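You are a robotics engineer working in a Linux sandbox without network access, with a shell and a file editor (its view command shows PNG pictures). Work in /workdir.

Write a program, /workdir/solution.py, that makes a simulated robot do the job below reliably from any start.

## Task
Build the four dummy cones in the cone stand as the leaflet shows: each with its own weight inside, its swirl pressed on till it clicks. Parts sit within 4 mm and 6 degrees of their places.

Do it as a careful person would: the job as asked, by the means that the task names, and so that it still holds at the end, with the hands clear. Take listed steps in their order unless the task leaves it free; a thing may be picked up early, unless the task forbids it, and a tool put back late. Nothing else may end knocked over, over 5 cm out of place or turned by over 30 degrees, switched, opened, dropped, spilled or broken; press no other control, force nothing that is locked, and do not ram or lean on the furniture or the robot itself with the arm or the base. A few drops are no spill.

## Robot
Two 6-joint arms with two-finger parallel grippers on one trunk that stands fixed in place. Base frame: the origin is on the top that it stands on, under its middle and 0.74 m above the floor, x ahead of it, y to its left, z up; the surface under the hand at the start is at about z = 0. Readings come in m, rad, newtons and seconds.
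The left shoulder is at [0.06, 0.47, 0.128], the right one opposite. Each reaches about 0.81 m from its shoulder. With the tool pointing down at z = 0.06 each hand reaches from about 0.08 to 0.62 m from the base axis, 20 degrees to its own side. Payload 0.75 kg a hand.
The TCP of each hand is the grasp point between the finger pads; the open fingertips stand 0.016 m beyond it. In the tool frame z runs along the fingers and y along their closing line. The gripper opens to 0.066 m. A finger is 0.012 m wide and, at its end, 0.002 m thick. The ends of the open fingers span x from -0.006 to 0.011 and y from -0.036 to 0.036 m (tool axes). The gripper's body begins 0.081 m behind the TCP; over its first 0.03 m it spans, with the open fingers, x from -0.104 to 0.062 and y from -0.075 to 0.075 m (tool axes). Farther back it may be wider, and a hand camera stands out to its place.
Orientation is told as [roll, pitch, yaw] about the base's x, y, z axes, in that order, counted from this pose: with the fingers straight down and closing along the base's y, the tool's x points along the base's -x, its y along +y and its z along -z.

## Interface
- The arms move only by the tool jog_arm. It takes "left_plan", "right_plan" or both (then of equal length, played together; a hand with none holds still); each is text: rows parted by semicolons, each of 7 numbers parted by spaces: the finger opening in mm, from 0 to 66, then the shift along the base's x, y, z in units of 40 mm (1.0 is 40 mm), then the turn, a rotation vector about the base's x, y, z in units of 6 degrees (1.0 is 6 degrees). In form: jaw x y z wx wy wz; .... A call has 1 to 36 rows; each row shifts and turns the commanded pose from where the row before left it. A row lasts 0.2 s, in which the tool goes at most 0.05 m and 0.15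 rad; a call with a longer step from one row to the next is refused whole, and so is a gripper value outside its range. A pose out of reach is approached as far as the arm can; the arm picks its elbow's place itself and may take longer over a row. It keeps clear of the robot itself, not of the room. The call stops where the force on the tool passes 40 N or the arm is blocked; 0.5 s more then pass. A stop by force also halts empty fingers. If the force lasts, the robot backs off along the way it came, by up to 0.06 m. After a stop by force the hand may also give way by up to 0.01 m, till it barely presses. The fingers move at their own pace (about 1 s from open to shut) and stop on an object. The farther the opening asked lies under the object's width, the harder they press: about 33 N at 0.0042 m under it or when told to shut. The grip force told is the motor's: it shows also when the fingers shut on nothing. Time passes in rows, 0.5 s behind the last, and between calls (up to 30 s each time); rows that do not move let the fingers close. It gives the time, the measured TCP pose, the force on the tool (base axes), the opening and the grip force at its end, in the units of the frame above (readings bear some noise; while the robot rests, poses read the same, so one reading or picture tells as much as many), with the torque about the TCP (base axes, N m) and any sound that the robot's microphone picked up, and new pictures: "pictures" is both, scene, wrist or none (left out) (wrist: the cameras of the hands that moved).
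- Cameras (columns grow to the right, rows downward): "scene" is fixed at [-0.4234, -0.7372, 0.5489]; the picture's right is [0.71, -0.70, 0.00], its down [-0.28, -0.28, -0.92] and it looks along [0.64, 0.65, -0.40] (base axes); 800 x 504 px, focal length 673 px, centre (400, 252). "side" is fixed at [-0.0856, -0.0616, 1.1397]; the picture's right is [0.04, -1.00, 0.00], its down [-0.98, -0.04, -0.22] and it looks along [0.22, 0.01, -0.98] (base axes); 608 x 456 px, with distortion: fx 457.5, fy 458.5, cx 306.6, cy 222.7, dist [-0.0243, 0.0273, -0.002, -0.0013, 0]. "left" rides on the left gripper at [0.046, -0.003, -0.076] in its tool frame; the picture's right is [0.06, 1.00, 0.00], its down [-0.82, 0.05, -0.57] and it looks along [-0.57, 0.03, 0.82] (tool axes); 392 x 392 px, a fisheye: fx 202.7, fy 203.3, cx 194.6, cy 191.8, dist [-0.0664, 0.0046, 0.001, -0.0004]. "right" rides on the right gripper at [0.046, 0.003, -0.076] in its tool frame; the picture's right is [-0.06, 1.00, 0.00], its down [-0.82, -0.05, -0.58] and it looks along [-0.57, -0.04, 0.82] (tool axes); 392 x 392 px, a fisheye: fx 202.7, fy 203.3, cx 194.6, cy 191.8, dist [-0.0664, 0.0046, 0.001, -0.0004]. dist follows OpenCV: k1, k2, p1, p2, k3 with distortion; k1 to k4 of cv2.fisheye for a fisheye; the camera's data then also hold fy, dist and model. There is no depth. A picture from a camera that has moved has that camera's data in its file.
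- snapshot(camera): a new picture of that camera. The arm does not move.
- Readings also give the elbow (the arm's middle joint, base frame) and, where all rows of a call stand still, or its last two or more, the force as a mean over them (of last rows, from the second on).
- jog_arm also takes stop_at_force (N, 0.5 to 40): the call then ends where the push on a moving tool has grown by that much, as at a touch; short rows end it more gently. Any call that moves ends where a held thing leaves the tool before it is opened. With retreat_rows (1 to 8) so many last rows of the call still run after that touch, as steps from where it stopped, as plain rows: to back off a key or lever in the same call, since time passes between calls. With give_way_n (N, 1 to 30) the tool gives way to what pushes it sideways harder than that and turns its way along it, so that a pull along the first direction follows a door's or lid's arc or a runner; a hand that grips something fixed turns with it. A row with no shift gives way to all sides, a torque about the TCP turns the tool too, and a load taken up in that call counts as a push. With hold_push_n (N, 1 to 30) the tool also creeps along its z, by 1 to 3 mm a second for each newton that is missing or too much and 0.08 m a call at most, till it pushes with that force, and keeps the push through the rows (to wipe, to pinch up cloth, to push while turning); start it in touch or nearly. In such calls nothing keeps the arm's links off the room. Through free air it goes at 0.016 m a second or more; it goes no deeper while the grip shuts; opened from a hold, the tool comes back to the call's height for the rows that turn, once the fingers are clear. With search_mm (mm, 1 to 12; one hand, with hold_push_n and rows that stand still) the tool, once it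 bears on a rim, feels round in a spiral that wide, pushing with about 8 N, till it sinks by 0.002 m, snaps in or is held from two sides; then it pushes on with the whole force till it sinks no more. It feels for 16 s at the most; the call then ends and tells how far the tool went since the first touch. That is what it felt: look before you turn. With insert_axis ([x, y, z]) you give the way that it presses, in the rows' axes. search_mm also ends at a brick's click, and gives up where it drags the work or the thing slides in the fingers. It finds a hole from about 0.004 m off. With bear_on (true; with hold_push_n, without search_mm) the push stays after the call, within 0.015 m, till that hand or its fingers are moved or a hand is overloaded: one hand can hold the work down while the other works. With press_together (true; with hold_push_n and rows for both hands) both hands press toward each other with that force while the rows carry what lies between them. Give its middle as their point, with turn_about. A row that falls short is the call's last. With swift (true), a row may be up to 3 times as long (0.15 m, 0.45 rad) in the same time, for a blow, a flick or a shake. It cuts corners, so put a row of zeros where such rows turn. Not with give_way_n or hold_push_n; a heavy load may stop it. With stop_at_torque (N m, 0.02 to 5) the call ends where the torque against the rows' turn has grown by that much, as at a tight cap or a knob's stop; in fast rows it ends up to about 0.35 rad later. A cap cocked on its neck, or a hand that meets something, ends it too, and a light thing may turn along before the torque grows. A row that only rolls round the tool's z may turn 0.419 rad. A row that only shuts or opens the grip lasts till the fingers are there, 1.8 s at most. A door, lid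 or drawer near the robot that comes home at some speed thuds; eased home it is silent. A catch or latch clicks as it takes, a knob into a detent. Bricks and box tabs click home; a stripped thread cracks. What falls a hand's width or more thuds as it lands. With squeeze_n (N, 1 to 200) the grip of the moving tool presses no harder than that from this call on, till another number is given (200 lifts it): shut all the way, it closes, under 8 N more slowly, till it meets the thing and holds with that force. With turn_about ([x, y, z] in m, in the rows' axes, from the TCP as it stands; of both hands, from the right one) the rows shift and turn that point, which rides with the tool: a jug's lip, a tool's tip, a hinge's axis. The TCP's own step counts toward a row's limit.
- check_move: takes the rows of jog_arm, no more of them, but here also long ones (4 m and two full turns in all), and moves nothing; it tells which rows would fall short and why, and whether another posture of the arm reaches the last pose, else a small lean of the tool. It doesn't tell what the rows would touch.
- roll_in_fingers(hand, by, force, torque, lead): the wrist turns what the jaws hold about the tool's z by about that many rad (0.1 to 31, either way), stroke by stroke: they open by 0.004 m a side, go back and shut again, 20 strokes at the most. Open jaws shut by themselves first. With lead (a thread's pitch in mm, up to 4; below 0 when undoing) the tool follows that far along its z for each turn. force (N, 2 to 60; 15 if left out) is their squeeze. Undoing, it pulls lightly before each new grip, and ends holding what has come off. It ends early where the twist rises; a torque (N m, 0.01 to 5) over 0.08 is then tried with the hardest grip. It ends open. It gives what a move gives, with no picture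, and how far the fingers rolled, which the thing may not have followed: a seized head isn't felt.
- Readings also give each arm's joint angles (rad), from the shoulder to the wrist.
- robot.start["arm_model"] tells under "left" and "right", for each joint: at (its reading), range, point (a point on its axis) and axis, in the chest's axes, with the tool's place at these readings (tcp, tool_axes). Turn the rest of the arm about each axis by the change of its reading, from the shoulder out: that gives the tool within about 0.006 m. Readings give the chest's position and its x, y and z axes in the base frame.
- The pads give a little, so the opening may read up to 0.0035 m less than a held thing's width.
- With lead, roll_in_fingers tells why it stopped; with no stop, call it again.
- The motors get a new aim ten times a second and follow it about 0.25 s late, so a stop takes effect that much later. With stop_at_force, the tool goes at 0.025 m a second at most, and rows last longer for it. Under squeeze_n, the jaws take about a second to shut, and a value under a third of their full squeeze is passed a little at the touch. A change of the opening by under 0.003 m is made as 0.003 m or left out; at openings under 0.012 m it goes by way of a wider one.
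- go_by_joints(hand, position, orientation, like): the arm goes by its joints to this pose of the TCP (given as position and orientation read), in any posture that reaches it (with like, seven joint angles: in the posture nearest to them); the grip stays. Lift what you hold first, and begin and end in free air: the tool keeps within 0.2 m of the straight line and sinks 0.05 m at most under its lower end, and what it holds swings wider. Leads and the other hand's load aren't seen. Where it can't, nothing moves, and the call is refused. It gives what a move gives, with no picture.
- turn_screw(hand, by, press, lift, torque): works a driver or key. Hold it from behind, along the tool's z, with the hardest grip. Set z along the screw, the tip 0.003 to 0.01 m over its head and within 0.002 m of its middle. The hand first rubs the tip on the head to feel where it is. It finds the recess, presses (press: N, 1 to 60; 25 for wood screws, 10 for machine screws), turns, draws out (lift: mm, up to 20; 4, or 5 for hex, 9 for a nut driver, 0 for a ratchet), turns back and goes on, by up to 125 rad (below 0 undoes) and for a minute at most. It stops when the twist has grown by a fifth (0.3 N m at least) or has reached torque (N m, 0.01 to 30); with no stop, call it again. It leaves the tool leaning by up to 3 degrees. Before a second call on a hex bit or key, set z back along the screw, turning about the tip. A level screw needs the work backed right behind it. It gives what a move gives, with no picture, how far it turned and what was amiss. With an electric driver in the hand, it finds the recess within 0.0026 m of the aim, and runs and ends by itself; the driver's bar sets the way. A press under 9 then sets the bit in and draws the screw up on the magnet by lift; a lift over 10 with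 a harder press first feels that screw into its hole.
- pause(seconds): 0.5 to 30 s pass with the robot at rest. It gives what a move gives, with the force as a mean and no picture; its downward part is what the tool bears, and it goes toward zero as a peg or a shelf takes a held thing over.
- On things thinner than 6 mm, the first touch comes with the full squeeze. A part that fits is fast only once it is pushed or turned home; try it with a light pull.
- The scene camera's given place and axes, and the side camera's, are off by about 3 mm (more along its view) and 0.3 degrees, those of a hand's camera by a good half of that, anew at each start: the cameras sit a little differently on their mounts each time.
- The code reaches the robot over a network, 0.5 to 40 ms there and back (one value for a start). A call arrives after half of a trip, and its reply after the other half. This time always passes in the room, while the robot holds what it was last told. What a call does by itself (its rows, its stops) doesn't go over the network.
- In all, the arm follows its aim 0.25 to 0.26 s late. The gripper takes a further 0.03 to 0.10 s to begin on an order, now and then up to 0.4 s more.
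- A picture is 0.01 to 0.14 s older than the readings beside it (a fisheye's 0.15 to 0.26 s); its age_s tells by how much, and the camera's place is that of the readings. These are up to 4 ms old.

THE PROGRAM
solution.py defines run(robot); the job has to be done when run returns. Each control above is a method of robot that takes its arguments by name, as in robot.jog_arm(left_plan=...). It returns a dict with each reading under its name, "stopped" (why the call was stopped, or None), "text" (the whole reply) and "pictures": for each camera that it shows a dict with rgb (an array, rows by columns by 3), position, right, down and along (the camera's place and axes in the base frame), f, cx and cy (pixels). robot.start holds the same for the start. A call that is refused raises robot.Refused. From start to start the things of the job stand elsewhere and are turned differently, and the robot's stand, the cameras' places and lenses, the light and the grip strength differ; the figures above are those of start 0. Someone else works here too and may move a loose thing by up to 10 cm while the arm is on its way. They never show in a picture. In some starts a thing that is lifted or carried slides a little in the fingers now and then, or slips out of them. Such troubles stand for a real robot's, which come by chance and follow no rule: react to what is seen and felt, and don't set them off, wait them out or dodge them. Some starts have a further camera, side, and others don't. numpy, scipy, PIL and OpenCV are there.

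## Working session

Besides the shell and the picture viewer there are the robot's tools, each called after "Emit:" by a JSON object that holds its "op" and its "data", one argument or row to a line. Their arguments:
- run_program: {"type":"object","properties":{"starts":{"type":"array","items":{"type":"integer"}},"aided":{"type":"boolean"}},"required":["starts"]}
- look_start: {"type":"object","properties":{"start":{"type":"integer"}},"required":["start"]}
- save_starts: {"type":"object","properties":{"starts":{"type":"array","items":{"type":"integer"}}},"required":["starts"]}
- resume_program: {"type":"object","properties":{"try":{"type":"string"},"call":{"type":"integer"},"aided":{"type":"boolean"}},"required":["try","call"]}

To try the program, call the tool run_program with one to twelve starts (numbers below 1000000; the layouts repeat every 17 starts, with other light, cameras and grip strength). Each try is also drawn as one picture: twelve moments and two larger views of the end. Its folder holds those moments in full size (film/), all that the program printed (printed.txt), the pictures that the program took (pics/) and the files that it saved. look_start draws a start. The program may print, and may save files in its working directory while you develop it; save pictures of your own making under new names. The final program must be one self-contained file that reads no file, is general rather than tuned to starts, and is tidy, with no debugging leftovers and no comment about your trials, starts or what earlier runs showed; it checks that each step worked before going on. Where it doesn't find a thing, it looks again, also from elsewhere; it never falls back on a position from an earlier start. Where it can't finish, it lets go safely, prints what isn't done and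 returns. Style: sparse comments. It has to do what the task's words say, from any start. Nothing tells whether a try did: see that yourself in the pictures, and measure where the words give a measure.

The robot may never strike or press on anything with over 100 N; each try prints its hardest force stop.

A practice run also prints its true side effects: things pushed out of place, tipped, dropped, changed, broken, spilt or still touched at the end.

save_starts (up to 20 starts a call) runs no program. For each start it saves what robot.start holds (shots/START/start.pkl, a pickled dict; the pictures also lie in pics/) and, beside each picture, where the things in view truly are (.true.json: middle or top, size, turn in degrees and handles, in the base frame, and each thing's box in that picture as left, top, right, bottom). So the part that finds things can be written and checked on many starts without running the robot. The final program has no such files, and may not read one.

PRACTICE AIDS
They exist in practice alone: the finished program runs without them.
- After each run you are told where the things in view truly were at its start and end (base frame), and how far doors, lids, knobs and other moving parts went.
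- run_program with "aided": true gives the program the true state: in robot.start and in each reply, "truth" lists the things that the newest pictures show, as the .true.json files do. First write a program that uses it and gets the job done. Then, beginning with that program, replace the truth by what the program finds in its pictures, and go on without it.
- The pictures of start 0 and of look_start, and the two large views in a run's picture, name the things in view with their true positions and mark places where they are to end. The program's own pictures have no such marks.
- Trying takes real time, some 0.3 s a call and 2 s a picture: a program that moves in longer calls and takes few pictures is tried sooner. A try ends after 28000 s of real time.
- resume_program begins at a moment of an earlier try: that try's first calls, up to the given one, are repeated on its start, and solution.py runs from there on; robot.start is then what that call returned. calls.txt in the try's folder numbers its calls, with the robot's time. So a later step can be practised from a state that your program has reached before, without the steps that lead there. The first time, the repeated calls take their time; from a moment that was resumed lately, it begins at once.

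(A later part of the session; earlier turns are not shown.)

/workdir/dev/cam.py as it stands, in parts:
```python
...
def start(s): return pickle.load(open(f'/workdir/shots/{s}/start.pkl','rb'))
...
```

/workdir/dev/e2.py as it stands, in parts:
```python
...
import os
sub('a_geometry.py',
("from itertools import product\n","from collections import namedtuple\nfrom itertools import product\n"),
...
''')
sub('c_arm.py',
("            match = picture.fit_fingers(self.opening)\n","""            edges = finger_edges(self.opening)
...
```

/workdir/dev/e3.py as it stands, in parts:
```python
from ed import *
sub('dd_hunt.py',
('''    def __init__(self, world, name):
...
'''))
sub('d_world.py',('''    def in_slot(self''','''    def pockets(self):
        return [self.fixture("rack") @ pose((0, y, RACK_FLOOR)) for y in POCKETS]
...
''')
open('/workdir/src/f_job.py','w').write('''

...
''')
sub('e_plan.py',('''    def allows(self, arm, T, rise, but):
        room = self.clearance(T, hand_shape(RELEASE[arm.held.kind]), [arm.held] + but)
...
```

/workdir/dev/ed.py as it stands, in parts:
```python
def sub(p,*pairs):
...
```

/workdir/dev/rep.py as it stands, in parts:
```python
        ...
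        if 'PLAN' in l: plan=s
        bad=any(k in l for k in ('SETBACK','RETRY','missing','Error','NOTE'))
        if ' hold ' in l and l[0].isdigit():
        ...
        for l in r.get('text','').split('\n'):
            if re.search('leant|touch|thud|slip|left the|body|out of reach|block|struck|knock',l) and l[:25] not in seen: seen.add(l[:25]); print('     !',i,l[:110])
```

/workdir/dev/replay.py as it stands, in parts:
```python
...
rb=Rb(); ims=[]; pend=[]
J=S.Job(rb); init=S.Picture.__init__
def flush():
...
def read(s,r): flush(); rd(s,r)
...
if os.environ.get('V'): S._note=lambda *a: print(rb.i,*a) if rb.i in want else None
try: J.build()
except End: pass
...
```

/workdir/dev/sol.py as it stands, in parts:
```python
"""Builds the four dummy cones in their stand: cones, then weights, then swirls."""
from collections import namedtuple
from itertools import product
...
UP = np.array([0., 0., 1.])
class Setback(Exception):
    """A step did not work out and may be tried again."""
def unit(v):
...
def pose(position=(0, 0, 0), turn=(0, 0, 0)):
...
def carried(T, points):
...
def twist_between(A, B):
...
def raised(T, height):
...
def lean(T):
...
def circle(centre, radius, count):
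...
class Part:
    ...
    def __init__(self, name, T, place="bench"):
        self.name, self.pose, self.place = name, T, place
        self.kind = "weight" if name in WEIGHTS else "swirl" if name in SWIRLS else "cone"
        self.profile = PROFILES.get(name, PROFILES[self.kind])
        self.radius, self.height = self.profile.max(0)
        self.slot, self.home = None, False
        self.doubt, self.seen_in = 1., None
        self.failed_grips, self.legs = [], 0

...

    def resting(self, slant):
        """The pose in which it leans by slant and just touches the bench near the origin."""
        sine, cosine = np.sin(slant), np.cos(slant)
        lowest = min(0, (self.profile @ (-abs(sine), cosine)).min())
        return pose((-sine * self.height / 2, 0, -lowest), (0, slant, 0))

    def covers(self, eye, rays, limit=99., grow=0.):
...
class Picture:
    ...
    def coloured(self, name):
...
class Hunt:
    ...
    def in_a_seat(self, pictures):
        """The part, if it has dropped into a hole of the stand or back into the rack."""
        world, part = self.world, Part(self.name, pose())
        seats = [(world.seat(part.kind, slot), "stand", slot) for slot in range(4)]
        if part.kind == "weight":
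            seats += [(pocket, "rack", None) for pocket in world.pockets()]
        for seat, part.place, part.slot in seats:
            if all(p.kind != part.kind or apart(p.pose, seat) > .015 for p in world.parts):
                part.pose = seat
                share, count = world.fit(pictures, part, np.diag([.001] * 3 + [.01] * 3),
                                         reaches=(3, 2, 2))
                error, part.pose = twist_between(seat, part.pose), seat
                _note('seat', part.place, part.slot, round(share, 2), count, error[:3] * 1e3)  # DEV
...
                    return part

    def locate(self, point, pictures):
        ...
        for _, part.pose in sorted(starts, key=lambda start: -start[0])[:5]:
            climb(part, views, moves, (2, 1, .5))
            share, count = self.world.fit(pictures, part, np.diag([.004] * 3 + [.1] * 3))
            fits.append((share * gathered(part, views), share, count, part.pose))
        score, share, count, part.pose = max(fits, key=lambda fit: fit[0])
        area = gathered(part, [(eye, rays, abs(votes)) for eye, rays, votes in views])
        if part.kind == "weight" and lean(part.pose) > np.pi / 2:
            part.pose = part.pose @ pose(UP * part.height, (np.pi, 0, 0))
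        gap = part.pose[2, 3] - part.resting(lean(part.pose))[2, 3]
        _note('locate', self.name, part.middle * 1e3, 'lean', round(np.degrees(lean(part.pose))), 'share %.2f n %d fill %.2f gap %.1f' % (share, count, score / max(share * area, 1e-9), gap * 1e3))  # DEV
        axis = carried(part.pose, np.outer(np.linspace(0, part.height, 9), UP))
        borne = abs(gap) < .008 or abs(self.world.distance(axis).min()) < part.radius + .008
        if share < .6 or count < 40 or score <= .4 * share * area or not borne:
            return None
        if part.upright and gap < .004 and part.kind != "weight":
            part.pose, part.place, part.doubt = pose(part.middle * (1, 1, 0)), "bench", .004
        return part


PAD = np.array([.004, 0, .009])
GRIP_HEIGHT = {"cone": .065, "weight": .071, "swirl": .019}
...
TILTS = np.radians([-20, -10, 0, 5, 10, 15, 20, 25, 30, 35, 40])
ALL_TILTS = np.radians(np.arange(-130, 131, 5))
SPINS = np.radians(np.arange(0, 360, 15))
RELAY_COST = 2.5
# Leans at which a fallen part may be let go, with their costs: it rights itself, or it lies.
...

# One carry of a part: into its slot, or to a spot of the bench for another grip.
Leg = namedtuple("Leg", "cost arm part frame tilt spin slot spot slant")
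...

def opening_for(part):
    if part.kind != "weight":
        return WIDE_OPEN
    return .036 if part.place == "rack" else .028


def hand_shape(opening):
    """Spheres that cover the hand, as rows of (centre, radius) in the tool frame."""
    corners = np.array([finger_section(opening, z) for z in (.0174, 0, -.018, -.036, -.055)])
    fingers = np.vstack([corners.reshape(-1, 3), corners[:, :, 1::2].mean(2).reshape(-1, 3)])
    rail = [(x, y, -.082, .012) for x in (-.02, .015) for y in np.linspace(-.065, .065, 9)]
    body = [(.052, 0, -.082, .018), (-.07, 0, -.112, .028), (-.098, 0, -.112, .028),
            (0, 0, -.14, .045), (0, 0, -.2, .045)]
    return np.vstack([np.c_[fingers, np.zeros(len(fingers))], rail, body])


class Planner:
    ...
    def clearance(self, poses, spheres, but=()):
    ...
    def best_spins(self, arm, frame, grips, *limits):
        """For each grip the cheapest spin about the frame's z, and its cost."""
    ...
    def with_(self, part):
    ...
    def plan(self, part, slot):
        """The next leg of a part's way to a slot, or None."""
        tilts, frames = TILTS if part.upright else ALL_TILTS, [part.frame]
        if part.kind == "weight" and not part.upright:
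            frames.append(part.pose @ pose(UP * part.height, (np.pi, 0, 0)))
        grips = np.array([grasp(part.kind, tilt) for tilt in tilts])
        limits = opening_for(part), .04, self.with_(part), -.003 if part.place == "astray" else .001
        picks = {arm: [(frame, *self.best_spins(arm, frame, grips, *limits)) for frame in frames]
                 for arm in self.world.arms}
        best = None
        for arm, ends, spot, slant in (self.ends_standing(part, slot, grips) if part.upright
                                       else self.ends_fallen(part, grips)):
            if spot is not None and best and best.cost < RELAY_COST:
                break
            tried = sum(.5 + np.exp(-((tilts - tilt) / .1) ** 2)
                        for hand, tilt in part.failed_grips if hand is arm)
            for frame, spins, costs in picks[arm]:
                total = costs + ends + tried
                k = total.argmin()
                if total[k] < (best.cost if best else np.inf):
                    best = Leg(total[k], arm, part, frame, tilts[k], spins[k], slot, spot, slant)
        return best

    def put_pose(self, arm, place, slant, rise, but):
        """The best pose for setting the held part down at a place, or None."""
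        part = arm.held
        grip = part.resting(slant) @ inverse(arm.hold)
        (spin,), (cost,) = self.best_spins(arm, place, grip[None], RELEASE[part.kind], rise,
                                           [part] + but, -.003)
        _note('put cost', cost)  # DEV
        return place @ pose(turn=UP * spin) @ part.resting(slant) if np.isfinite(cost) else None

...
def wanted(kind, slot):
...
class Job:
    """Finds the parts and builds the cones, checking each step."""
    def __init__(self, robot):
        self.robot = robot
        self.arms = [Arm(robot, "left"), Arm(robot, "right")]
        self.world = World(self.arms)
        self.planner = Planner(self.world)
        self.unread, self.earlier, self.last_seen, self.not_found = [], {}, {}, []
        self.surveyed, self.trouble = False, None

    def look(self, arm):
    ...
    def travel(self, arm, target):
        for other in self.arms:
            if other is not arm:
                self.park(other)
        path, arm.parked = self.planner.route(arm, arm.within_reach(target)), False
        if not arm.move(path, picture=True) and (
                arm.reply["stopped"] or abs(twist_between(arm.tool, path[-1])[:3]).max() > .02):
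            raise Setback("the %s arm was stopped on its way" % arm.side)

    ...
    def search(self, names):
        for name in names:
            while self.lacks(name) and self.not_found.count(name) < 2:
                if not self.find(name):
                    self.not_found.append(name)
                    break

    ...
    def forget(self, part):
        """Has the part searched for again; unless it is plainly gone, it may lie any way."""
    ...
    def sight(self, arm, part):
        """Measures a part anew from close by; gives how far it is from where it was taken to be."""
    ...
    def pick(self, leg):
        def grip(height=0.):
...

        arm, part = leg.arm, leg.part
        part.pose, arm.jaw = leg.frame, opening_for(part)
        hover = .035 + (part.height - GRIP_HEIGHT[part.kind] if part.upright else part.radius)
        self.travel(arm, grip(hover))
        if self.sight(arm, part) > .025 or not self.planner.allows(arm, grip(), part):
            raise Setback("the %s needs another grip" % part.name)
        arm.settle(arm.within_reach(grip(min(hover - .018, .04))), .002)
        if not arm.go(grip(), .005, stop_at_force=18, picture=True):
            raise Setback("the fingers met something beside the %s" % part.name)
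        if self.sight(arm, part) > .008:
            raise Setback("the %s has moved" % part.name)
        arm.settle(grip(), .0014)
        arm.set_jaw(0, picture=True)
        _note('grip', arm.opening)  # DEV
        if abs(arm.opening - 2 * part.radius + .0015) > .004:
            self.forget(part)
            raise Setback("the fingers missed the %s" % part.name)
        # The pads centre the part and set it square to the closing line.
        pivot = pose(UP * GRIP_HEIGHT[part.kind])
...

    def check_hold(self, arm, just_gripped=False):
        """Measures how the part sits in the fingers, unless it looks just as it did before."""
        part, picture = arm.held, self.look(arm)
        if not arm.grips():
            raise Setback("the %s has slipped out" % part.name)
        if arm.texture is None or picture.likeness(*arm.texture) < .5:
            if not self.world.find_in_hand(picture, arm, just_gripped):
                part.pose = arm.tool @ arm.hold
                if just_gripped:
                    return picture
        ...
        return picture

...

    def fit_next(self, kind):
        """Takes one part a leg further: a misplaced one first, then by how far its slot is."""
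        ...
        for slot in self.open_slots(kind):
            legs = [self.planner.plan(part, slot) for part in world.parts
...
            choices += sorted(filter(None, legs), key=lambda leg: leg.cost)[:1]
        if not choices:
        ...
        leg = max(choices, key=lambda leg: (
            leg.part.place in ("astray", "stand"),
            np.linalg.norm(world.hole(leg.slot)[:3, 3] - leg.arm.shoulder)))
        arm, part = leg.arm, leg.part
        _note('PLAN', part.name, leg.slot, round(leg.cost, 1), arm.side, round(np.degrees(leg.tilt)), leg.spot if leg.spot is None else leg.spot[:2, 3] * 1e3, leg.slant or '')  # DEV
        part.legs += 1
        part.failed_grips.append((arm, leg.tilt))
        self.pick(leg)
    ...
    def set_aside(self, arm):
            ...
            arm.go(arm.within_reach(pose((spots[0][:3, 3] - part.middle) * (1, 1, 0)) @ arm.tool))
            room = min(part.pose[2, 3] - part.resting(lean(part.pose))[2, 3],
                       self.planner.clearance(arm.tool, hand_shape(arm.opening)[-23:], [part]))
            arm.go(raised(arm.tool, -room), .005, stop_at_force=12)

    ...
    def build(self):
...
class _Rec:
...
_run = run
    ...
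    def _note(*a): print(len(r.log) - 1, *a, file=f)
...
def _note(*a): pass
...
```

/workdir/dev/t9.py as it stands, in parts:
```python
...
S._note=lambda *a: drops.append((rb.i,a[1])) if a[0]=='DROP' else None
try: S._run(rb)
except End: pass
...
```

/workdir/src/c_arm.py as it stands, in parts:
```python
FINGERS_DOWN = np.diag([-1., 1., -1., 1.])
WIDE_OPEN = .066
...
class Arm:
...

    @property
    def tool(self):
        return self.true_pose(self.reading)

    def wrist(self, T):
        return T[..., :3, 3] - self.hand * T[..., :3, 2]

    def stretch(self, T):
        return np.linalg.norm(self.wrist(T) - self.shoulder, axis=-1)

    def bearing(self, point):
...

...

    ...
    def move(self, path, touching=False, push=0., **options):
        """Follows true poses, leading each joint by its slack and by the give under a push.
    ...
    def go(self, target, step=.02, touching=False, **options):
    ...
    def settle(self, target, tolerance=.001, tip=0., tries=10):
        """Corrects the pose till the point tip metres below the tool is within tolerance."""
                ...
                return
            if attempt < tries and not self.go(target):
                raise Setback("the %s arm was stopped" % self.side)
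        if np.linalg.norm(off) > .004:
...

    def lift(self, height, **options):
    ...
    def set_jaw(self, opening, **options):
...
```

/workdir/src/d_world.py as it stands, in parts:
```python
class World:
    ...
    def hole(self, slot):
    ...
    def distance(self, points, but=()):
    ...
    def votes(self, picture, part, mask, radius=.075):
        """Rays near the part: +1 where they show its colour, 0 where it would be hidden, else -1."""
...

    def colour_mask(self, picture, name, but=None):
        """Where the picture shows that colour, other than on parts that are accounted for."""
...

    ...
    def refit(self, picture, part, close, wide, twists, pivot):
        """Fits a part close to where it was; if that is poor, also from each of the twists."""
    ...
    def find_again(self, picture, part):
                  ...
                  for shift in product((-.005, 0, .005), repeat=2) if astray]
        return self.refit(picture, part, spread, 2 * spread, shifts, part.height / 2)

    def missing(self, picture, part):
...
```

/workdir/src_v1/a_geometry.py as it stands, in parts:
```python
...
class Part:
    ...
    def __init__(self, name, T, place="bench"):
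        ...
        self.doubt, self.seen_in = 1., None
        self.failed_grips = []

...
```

```bash
cd /workdir/dev && cat > nt.sh <<'E'
#!/bin/bash
awk -v a=$2 -v b=$3 '$1>=a && $1<=b' /workdir/runs/$1/notes.txt | grep -v "route\|leaflet\|track${4:+\|$4}" | sed 's/  */ /g' | cut -c1-150; echo
E
chmod +x nt.sh; ./nt.sh 018_start45 54 84 "seat\|lead\|like"; ./nt.sh 018_start47 156 171 "like"; cat tr.py; python3 tr.py 018_start45 76 83 cone;  python3 tr.py 018_start47 163 171 weight
```

```text
54 locate cone [319. 5.2 22.7] lean 104 share 0.44 n 67 fill 0.79 gap -13.1
54 locate cone [322. -1.7 22.9] lean 79 share 0.94 n 246 fill 1.00 gap -0.5
54 NOTE found cone astray None [322. -1.7 22.9] 79
54 PLAN cone 1 0.7 left 15 None 
56 sight cone [-15.2 104.7 38.2] [99. 99.] 0
56 settle 0 [ 2.3 2.2 -8.5] [-2.8 1. 0. ]
57 settle 1 [-0.9 0.1 -0.5] [-0.1 0.3 -0.3]
58 sight cone [-15.2 105. 38. ] [100. 84.] 0
58 settle 0 [-1. -1.4 1.3] [0.2 0.1 0.2]
59 settle 1 [-0.5 -1.2 1.4] [ 0. 0. -0.1]
60 grip 0.0526
60 inhand 0.87
60 hold [-0.4 0.1 -0.5 2. 0.6 -0.5] 0.0526 True
61 put cost 0.2042710108049009
63 settle 0 [ 1.3 -0.7 -1.9] [-0.2 -0.3 0. ]
64 settle 1 [-0.6 0.4 -0.8] [0.1 0.2 0. ]
65 down 28 True [ 0.4 0.4 1. -0.3 -2.7 -0. ] [ 0.2 -0.4 3.5]
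66 down 1 True [-0. 1. -0.6 -2.5 -2.3 -0. ] [ 0.4 -0.1 3.3]
68 placed cone 1 0.97 [ 0.5 0.3 0.3 -8.5 -0.9 -0. ]
68 PLAN cone 0 13.7 left -60 [340. 380.] 
69 refit 0.98
69 sight cone [321.3 -1.6 22.5] [ 0. 98.] 80
69 settle 0 [ -5. 0.4 -21.5] [-0.2 -0.3 -0.2]
70 settle 1 [-1.5 -1.6 -0.4] [-0.1 0.2 0.1]
71 refit 0.96
71 sight cone [321.6 -1.6 22.6] [ 0. 96.] 80
71 settle 0 [-2.8 0.8 -4.5] [ 0.4 0. -0.7]
72 settle 1 [-3.5 0.7 -2.6] [ 0.6 -0.4 -1.3]
73 settle 2 [-3.8 0.1 -2.4] [ 0.3 -0.2 -1.1]
74 settle 3 [-3.7 0.2 -2.4] [ 0.3 -0.1 -0.9]
75 settle 4 [-3.6 0.2 -2.4] [ 0.3 -0.1 -0.9]
76 settle 5 [-3.6 0.3 -2.8] [ 0.2 0.2 -0.7]
77 settle 6 [-3.4 0.5 -2.9] [ 0.3 0.3 -0.6]
78 settle 7 [-2.9 0.6 -3. ] [ 0.4 0.2 -0.5]
79 settle 8 [-2.7 0.7 -3.1] [ 0.5 0.3 -0.7]
80 settle 9 [-2.4 0.6 -3.1] [ 0.5 0.2 -0.6]
81 SETBACK the left arm was stopped ['stopped in row 1 (left hand): the force on the tool passed its limit at 40 N (the readings are from after the st
82 PLAN cone 0 15.0 left -65 [340. 380.] -0.17
83 refit 0.98
83 sight cone [322.1 -1.5 23. ] [ 0. 98.] 80
83 settle 0 [ -5. -3.6 -21.8] [ 0.1 -0.2 -0.1]
84 settle 1 [-2.4 -0.2 -0.3] [ 0.1 0.1 -0.1]

156 PLAN black 0 24.5 right 90 [ 440. -440.] 1.57
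158 refit 0.91
158 sight black [242.1 13.1 8.6] [ 0. 91.] 92
158 settle 0 [-0.7 3.5 -7.6] [ 1.6 -0.4 0.3]
159 settle 1 [-0.2 -0.2 0.2] [0.1 0. 0.1]
160 refit 0.87
160 sight black [242.1 12.9 8.8] [ 0. 87.] 92
160 settle 0 [-2.4 -0.4 -8.1] [-0.8 0.5 -0.1]
161 settle 1 [-2.7 -0.4 -6.7] [-0.8 0.4 0. ]
162 settle 2 [-3.3 -0.6 -5.3] [-0.4 0.4 0.1]
163 settle 3 [-3.9 -0.8 -4.6] [-0.4 0.5 0.1]
164 settle 4 [-3.9 -0.8 -4.4] [-0.5 0.4 0.1]
165 settle 5 [-3.9 -0.9 -4.1] [-0.5 0.4 0.1]
166 settle 6 [-3.9 -0.9 -4.1] [-0.6 0.4 0.1]
167 settle 7 [-3.8 -1. -3.9] [-0.6 0.4 0.3]
168 settle 8 [-3.7 -0.9 -3.9] [-0.6 0.4 0.3]
169 settle 9 [-3.5 -0.9 -3.9] [-0.5 0.4 0.4]
170 SETBACK the right arm was stopped [None, 'stopped in row 1 (right hand): the force on the tool passed its limit at 41 N (the readings are from aft
171 PLAN black 0 15.8 left -60 [400. 340.] 

import sys; from lg import *
run,a,b,name=sys.argv[1],int(sys.argv[2]),int(sys.argv[3]),sys.argv[4]
L,rb=load(run); seen=set(tuple(x['centre']) for x in things(L,a))
for i in range(a,min(b,len(L))):
    n,k,r,d=L[i]
    if isinstance(r,str): print(i,r); continue
    s='left' if 'left_plan' in k else 'right' if 'right_plan' in k else None
    new=[x for x in r.get('truth') or [] if name in x['name'] and tuple(x['centre']) not in seen]
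    seen|={tuple(x['centre']) for x in new}
    if s: print(i,s[0],len(rows(k[s+'_plan'])),r[s+'_position'],r[s+'_grip_width'],(r['stopped'] or '')[:100],r.get('heard') or '',[(x['centre'],x.get('tilt')) for x in new])
76 l 1 [0.3162, 0.0232, 0.0426] 0.0651   []
77 l 1 [0.316, 0.023, 0.0427] 0.0647   []
78 l 1 [0.3155, 0.0229, 0.0428] 0.0647   []
79 l 1 [0.3153, 0.0228, 0.0429] 0.0644   []
80 l 1 [0.3151, 0.0229, 0.0429] 0.0644   []
81 l 1 [0.3167, 0.0231, 0.043] 0.0659 stopped in row 1 (left hand): the force on the tool passed its limit at 40 N (the readings are from   []
82 l 12 [0.3176, 0.021, 0.1283] 0.0659   []
163 r 1 [0.2438, 0.0514, 0.0225] 0.0268   []
164 r 1 [0.2438, 0.0514, 0.0223] 0.0266   []
165 r 1 [0.2438, 0.0515, 0.022] 0.0262   []
166 r 1 [0.2438, 0.0515, 0.022] 0.026   []
167 r 1 [0.2437, 0.0516, 0.0218] 0.0256   []
168 r 1 [0.2436, 0.0515, 0.0218] 0.0254   []
169 r 1 [0.2434, 0.0515, 0.0218] 0.0252   []
170 r 1 [0.2445, 0.0516, 0.0218] 0.0256 stopped in row 1 (right hand): the force on the tool passed its limit at 41 N (the readings are from  [([0.24, 0.015, 0.009], 90)]
```

```bash
cd /workdir/dev && C=3 OMP_NUM_THREADS=1 python3 replay.py 018_start45 "[123,124,125]"; cp ../v/a.png ../v/b.png; C=3 OMP_NUM_THREADS=1 python3 replay.py 018_start46 "[103,104,119]"; python3 -c "
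import cv2,numpy as np
a,b=cv2.imread('../v/b.png'),cv2.imread('../v/a.png'); w=max(a.shape[1],b.shape[1]); f=lambda x:np.pad(x,((0,0),(0,w-x.shape[1]),(0,0))); cv2.imwrite('../v/a.png',np.vstack([f(a),f(b)]))"; ./nt.sh 018_start46 103 135 "seat\|lead\|like"; python3 tr.py 018_start46 104 128 weight | cut -c1-120 | grep "stopped\|(\["; ./nt.sh 018_start44 36 39
```

```text
diverged at 49 jog_arm snapshot
diverged at 35 jog_arm snapshot
103 locate brass [160.6 -81.4 7.1] lean 88 share 0.68 n 108 fill 0.99 gap -3.0
103 NOTE found brass astray None [160.6 -81.4 7.1] 88
103 PLAN brass 2 13.9 right 65 [ 420. -340.] 
105 refit 0.79
105 sight brass [160.6 -81. 7.9] [ 0. 79.] 90
105 settle 0 [ -1.5 1.6 -11.2] [-0.5 -1.6 0.5]
106 settle 1 [-1.2 0.4 1. ] [-0.2 0.1 0.1]
107 SETBACK the fingers met something beside the brass [None, "stopped in row 6 (right hand): the force on the tool changed by as much as was asked; t
108 PLAN brass 2 15.4 left 65 [420. 340.] 
111 refit 0.82
111 sight brass [160.3 -80.5 7.7] [ 0. 82.] 91
111 SETBACK the brass needs another grip [None, None]
112 PLAN brass 2 17.3 right 70 [ 340. -140.] 
115 refit 0.75
115 sight brass [160.5 -80.8 7.6] [ 0. 75.] 92
115 settle 0 [ -1.5 3.4 -14.4] [ 0.2 -0.4 0.4]
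116 settle 1 [-0.5 1.5 2.2] [ 0.8 -0.1 0.4]
117 SETBACK the fingers met something beside the brass [None, "stopped in row 6 (right hand): the force on the tool changed by as much as was asked; t
118 PLAN brass 2 19.2 right 70 [ 340. -140.] 
119 refit 0.76
119 sight brass [160.6 -80.7 7.5] [ 0. 76.] 92
119 settle 0 [ -1. 3.2 -21.1] [-0.8 -0.2 -0.6]
120 settle 1 [-1. 1.5 0.6] [ 0.3 -0. 0.3]
121 SETBACK the fingers met something beside the brass [None, "stopped in row 6 (right hand): the force on the tool changed by as much as was asked; t
122 PLAN brass 2 23.0 left -85 [340. 400.] -1.57
125 refit 0.82
125 sight brass [160.7 -81.2 6.7] [ 0. 82.] 93
125 settle 0 [-2. -3.3 -7.8] [-1.8 -0.5 0.1]
126 settle 1 [-0.5 -0.7 2.8] [-0.1 -0.3 -0.5]
127 refit 0.87
127 sight brass [161.4 -81.7 7.2] [ 0. 87.] 92
127 settle 0 [-1.6 -0.3 -4.2] [ 0.6 0.6 -0.3]
128 settle 1 [-1.1 0.7 -2. ] [ 0.3 0.4 -0.2]
129 settle 2 [-1.1 1. -1.7] [ 0.1 -0.1 0.3]
130 settle 3 [-1.2 1.4 -0.6] [ 0.4 -0.1 -0.1]
131 grip 0.0168
131 inhand 0.77
131 hold [-1.3 0.1 0.6 -0.1 0.1 -0.9] 0.0168 True
132 put cost 0.05741854341131865
134 settle 0 [-0.3 0.6 -3.4] [-0. -0.1 -0.2]
135 settle 1 [-0.9 0.5 -0.6] [-0. -0. -0.1]

107 r 7 [0.1347, -0.053, 0.0278] 0.028 stopped in row 6 (right hand): the force on the tool changed by as much as was as
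117 r 7 [0.1353, -0.0523, 0.0299] 0.028 stopped in row 6 (right hand): the force on the tool changed by as much as was a
121 r 8 [0.135, -0.0509, 0.0294] 0.028 stopped in row 6 (right hand): the force on the tool changed by as much as was as
36 seat stand 0 0.13 25 [-0.6 -0.6 0.1]
36 seat stand 1 0.24 42 [ 0.5 0.3 -0.4]
36 seat stand 2 0.33 38 [-0.4 -0.5 1.5]
36 seat stand 3 0.33 31 [ 0.1 -0.3 0.7]
36 lead cone [517.6 330. 85. ] 2.83
36 lead cone [517.6 330. 85. ] 2.83
39 seat stand 0 0.17 9 [ 0.1 0. -0.4]
39 seat stand 1 0.17 8 [-0. 0. -0.1]
39 seat stand 2 0.64 37 [-0.3 0.6 -1.1]
39 lead cone [523.6 336. 66. ] 5.864953129768372
39 NOTE found cone stand 2 [386.9 -41.7 42.5] 0
39 PLAN cone 1 0.1 left 5 None 
```

View /workdir/v/a.png

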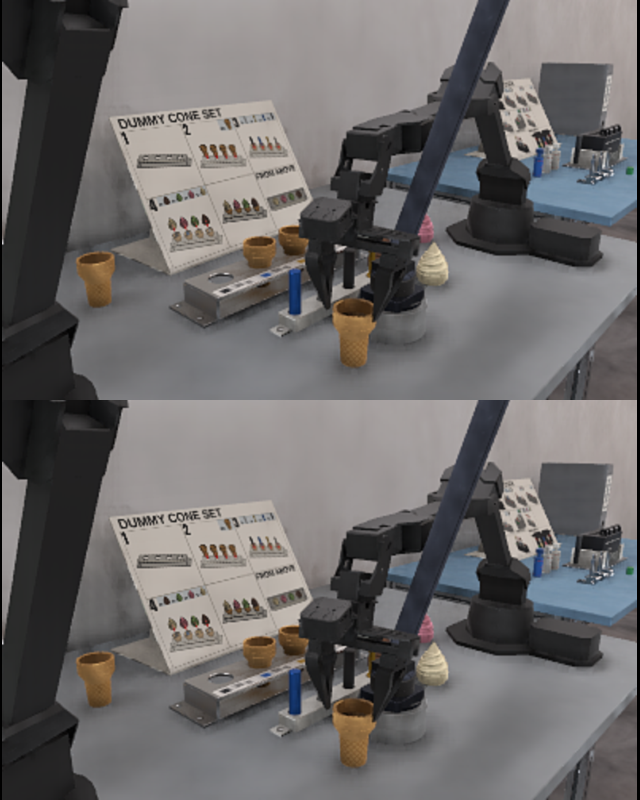

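```bash
cd /workdir/dev && python3 - <<'E'
s=open('replay.py').read()
s=s.replace("J=S.Job(rb); init=","ji=S.Job.__init__\ndef jinit(s,r):\n    global J; J=s; ji(s,r)\nS.Job.__init__=jinit\nrb.start['pictures'].setdefault('side',None) if hasattr(S,'NOSIDE') else 0\ninit=").replace("try: J.build()","try: S._run(rb)")
s+="\nif os.environ.get('X'): exec(open(os.environ['X']).read())\n"
open('replay.py','w').write(s)
E
(C=3 OMP_NUM_THREADS=1 python3 replay.py 018_start45 "[123,124,125]"; cp ../v/a.png ../v/b.png; C=3 OMP_NUM_THREADS=1 python3 replay.py 018_start46 "[103,105,119]"); python3 -c "
import cv2,numpy as np
a,b=cv2.imread('../v/b.png'),cv2.imread('../v/a.png'); w=max(a.shape[1],b.shape[1]); f=lambda x:np.pad(x,((0,0),(0,w-x.shape[1]),(0,0))); cv2.imwrite('../v/a.png',np.vstack([f(a),f(b)]))"
```

```text
(no output)
```

View /workdir/v/a.png

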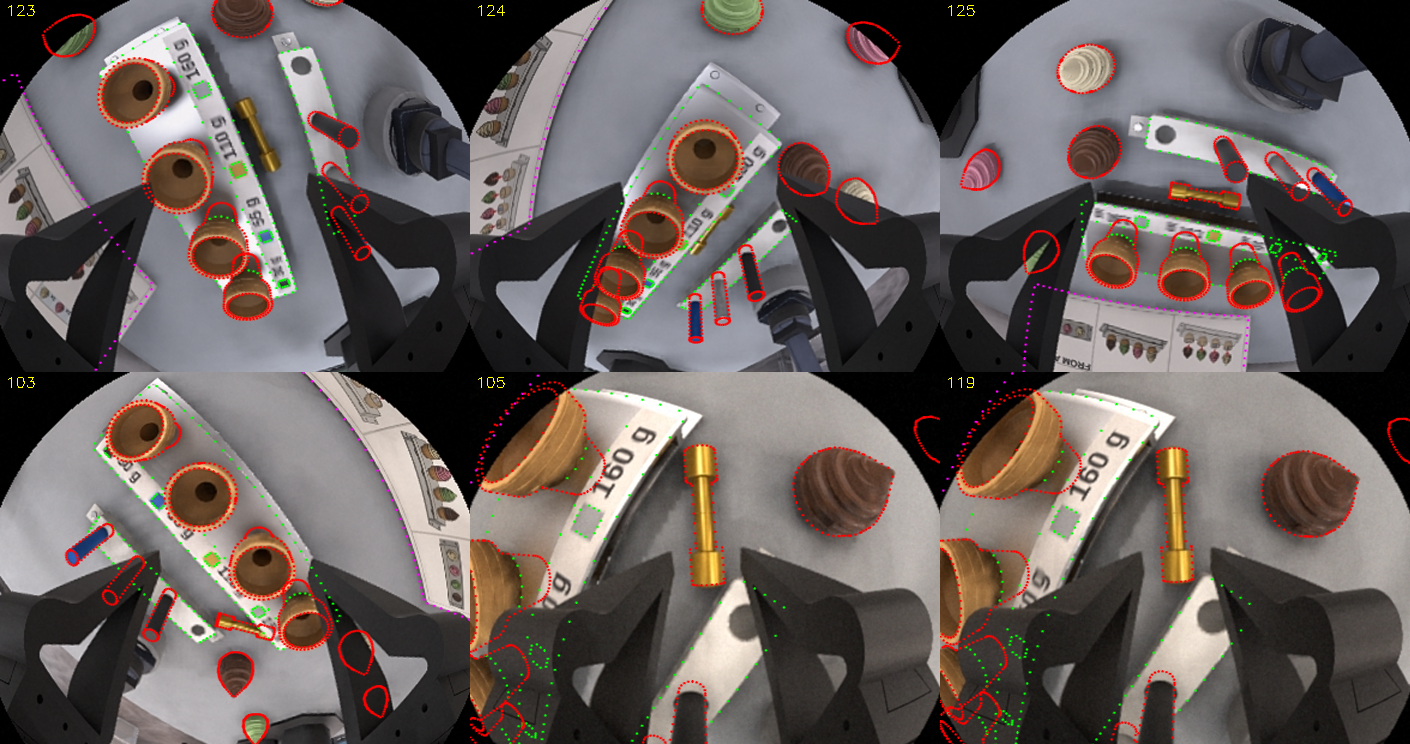

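```bash
cd /workdir/dev && python3 - <<'E'
from ed import *
sub('a_geometry.py',('''    def resting(self, slant):''','''    @property
    def gap(self):
        """How far its lowest point is above the bench."""
        return self.pose[2, 3] - self.resting(lean(self.pose))[2, 3]

    @property
    def axis(self):
        return carried(self.pose, np.outer(np.linspace(0, self.height, 9), UP))

    def resting(self, slant):'''))
sub('c_arm.py',('''            if attempt < tries and not self.go(target):
''','''            if attempt == tries or self.force[2] > 13 or np.linalg.norm(self.force) > 22:
                break
            if not self.go(target):
'''))
sub('d_world.py',('''    def colour_mask(self''','''    def filled(self, pictures, part):
        """How much of the part's silhouettes shows its colour."""
        inside = []
        for picture in pictures:
            *_, rays, votes = self.votes(picture, part, picture.coloured(part.name))
            inside += list(votes[part.covers(picture.eye, rays)])
        return inside.count(1) / max(np.count_nonzero(inside), 20)

    def colour_mask(self'''),
('''        return self.refit(picture, part, spread, 2 * spread, shifts, part.height / 2)
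''','''        share = self.refit(picture, part, spread, 2 * spread, shifts, part.height / 2)
        part.pose = raised(part.pose, max(-part.gap - .001, 0))
        return share
'''))
sub('dd_hunt.py',("count, error[:3] * 1e3)  # DEV","count, error[:3] * 1e3, round(world.filled(pictures, part), 2))  # DEV"),
('''                if share > .58 and count > 25 and np.linalg.norm(error[:3]) < .004:
''','''                if (share > .58 and count > 40 and np.linalg.norm(error[:3]) < .004
                        and world.filled(pictures, part) > .4):
'''),
('''        gap = part.pose[2, 3] - part.resting(lean(part.pose))[2, 3]
''',''),("1e-9), gap * 1e3))","1e-9), part.gap * 1e3))"),
('''        axis = carried(part.pose, np.outer(np.linspace(0, part.height, 9), UP))
        borne = abs(gap) < .008 or abs(self.world.distance(axis).min()) < part.radius + .008
''','''        borne = min(abs(part.gap), abs(self.world.distance(part.axis).min()) - part.radius) < .008
'''),("part.upright and gap < .004","part.upright and part.gap < .004"))
sub('e_plan.py',("for z in (.0174, 0, -.018, -.036, -.055)])","for z in np.linspace(.0174, -.055, 9)])"),
("rail = [(x, y, -.082, .012)","rail = [(x, y, -.086, .012)"),
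("PAD = np.array([.004, 0, .009])","PAD, TIP = np.array([.004, 0, .009]), np.array([.004, 0, .0174])"),
('''def opening_for(part):
    if part.kind != "weight":
        return WIDE_OPEN
    return .036 if part.place == "rack" else .028
''','''def touch(tilt, spin=0.):
    """The tool pose that has the shut fingertips at the origin."""
    return pose(turn=UP * spin) @ pose(turn=(0, -tilt, 0)) @ FINGERS_DOWN @ pose(-TIP)


def crest(part, frame):
    """The top of the ring by which a fallen part is gripped."""
    top = unit(UP - frame[2, 2] * frame[:3, 2]) * part.radius
    return pose(carried(frame, UP * GRIP_HEIGHT[part.kind]) + top)


def frames_of(part):
    """The part's frame, with y level; a fallen weight has one for each end."""
    if part.upright:
        return [part.frame]
    bearing = np.arctan2(part.pose[1, 2], part.pose[0, 2])
    frame = pose(part.pose[:3, 3], UP * bearing) @ pose(turn=(0, lean(part.pose), 0))
    return [frame] + [frame @ pose(UP * part.height, (np.pi, 0, 0))] * (part.kind == "weight")


def opening_for(part):
    if part.kind != "weight":
        return WIDE_OPEN
    return .036 if part.upright else .026
'''),
('''        tilts, frames = TILTS if part.upright else ALL_TILTS, [part.frame]
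        if part.kind == "weight" and not part.upright:
            frames.append(part.pose @ pose(UP * part.height, (np.pi, 0, 0)))
''','''        tilts, frames = TILTS if part.upright else ALL_TILTS, frames_of(part)
'''),
('''self.with_(part), -.003 if part.place == "astray" else .001''','''self.with_(part)'''),
('''    def put_pose(self''','''    def plan_drag(self, part):
        """How to put a fingertip on a fallen part, or None."""
        tilts, legs = np.radians(np.arange(-40, 41, 10)), []
        touches = np.array([touch(tilt) for tilt in tilts])
        for arm, frame in product(self.world.arms, frames_of(part)):
            spins, costs = self.best_spins(arm, crest(part, frame), touches, 0, .04, [part])
            k = costs.argmin()
            legs.append(Leg(costs[k], arm, part, frame, tilts[k], spins[k], None, None, 0))
        return min((leg for leg in legs if leg.cost < np.inf), key=lambda leg: leg.cost, default=None)

    def way_out(self, part):
        """The level shift that gives a fallen part the most room."""
        shifts = circle((0, 0, 0), .01 + .8 * part.radius, 24)[:, :3]
        places = part.axis + shifts[:, None] / 2 + UP * np.array([0, .025])[:, None, None, None]
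        room = np.minimum(self.world.distance(places, [part]), .05)
        return shifts[(room.min(2) + room.mean(2)).sum(0).argmax()]

    def put_pose(self'''))
sub('f_job.py',('''        if not arm.go(grip(), .005, stop_at_force=18, picture=True):
            raise Setback("the fingers met something beside the %s" % part.name)
''','''        arm.go(grip(), .005, stop_at_force=18, picture=True)
        if arm.off(grip()) > .012:
            raise Setback("the fingers met something beside the %s" % part.name)
'''),
('''        if not arm.move(path, picture=True) and (
                arm.reply["stopped"] or abs(twist_between(arm.tool, path[-1])[:3]).max() > .02):
''','''        if not arm.move(path, picture=True) and (arm.reply["stopped"] or arm.off(path[-1]) > .025):
'''),
('''    def check_hold(self''','''    def drag(self, leg):
        """Rolls or slides a fallen part out of a tight place with a fingertip."""
        def tip(height=0.):
            return raised(crest(part, part.pose), height) @ touch(leg.tilt, leg.spin)

        arm, part = leg.arm, leg.part
        part.pose, arm.jaw = leg.frame, .03
        self.travel(arm, tip(.05))
        if self.sight(arm, part) > .01:
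            raise Setback("the %s has moved" % part.name)
        arm.set_jaw(0)
        arm.settle(tip(.008), .0015)
        shift = self.planner.way_out(part)
        _note('NOTE drag', part.name, shift * 1e3)  # DEV
        for target in tip(), pose(shift) @ tip():
            if not arm.go(target, .003, touching=True, push=6):
                break
            _note('dragged', twist_between(target, arm.tool) * 1e3, arm.force)  # DEV
        arm.lift(.06)
        self.forget(part)

    def check_hold(self'''),
('''            legs = [self.planner.plan(part, slot) for part in world.parts
                    if part.name == wanted(kind, slot) and not part.home and part.legs < 14]
''','''            legs = [self.next_leg(part, slot) for part in world.parts
                    if part.name == wanted(kind, slot) and not part.home]
'''),
('''            leg.part.place in ("astray", "stand"),
''','''            leg.slot is not None and self.legs[leg.part.name] < 8,
            leg.part.place in ("astray", "stand"),
'''),
('''np.linalg.norm(world.hole(leg.slot)[:3, 3] - leg.arm.shoulder)))''','''np.linalg.norm(world.hole(leg.slot or 0)[:3, 3] - leg.arm.shoulder)))'''),
('''        part.legs += 1
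''','''        self.legs[part.name] += 1
        if leg.slot is None:
            return self.drag(leg)
'''),
('''    def fit_next(self''','''    def next_leg(self, part, slot):
        if self.legs[part.name] > (28 if part.kind == "cone" else 16):
            return None
        leg = self.planner.plan(part, slot)
        if not part.upright and (leg is None or len(part.failed_grips) > 2):
            return self.planner.plan_drag(part) or leg
        return leg

    def fit_next(self'''),
("        self.surveyed, self.trouble = False, None\n","        self.surveyed, self.trouble, self.legs = False, None, Counter()\n"),
("self.last_seen, self.not_found = [], {}, {}, []","self.last_seen, self.not_found = [], {}, {}, Counter()"),
("self.not_found.count(name) < 2","self.not_found[name] < 2"),("self.not_found.append(name)","self.not_found[name] += 1"),
('''            room = min(part.pose[2, 3] - part.resting(lean(part.pose))[2, 3],
                       self.planner.clearance(arm.tool, hand_shape(arm.opening)[-23:], [part]))
''','''            body = hand_shape(arm.opening)
            room = min(part.gap, self.planner.clearance(arm.tool, body[body[:, 3] > 0], [part]))
'''))
sub('e_plan.py',("Leg(costs[k], arm,","Leg(costs[k] + DRAG_COST, arm,"),("RELAY_COST = 2.5","RELAY_COST, DRAG_COST = 2.5, 40"),
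("# One carry of a part: into its slot, or to a spot of the bench for another grip.","# One move of a part: into its slot, to a spot of the bench for another grip, or a drag (no slot)."))
sub('a_geometry.py',("from collections import namedtuple","from collections import Counter, namedtuple"),("self.failed_grips, self.legs = [], 0","self.failed_grips = []"))
sub('c_arm.py',('''    def wrist(self, T):''','''    def off(self, T):
        return np.linalg.norm(self.tool[:3, 3] - T[:3, 3])

    def wrist(self, T):'''))
E
sed -i 's/^VICTIMS.*/VICTIMS = lambda rng: list(WEIGHTS)/' x3.py; bash build.sh dev/x3.py
sed -i "s/bad=any(k in l for k in ('SETBACK','RETRY','missing','Error','NOTE'))/bad=any(k in l for k in ('SETBACK','RETRY','Error','NOTE')) and not any(k in l for k in (' dropped','victims'))/; s/leant|touch|thud|/leant|touch|/" rep.py
cat > /tmp/x.py <<'E'
import time
for p in J.world.parts:
    if p.place=='astray':
        t=time.time(); leg=J.next_leg(p,2); print(p.name,leg and (leg.cost,leg.arm.side,leg.tilt,leg.spin,leg.slot,leg.slant),time.time()-t, J.planner.way_out(p))
E
python3 - <<'E'
import sol
E
```

```text
(no output)
```

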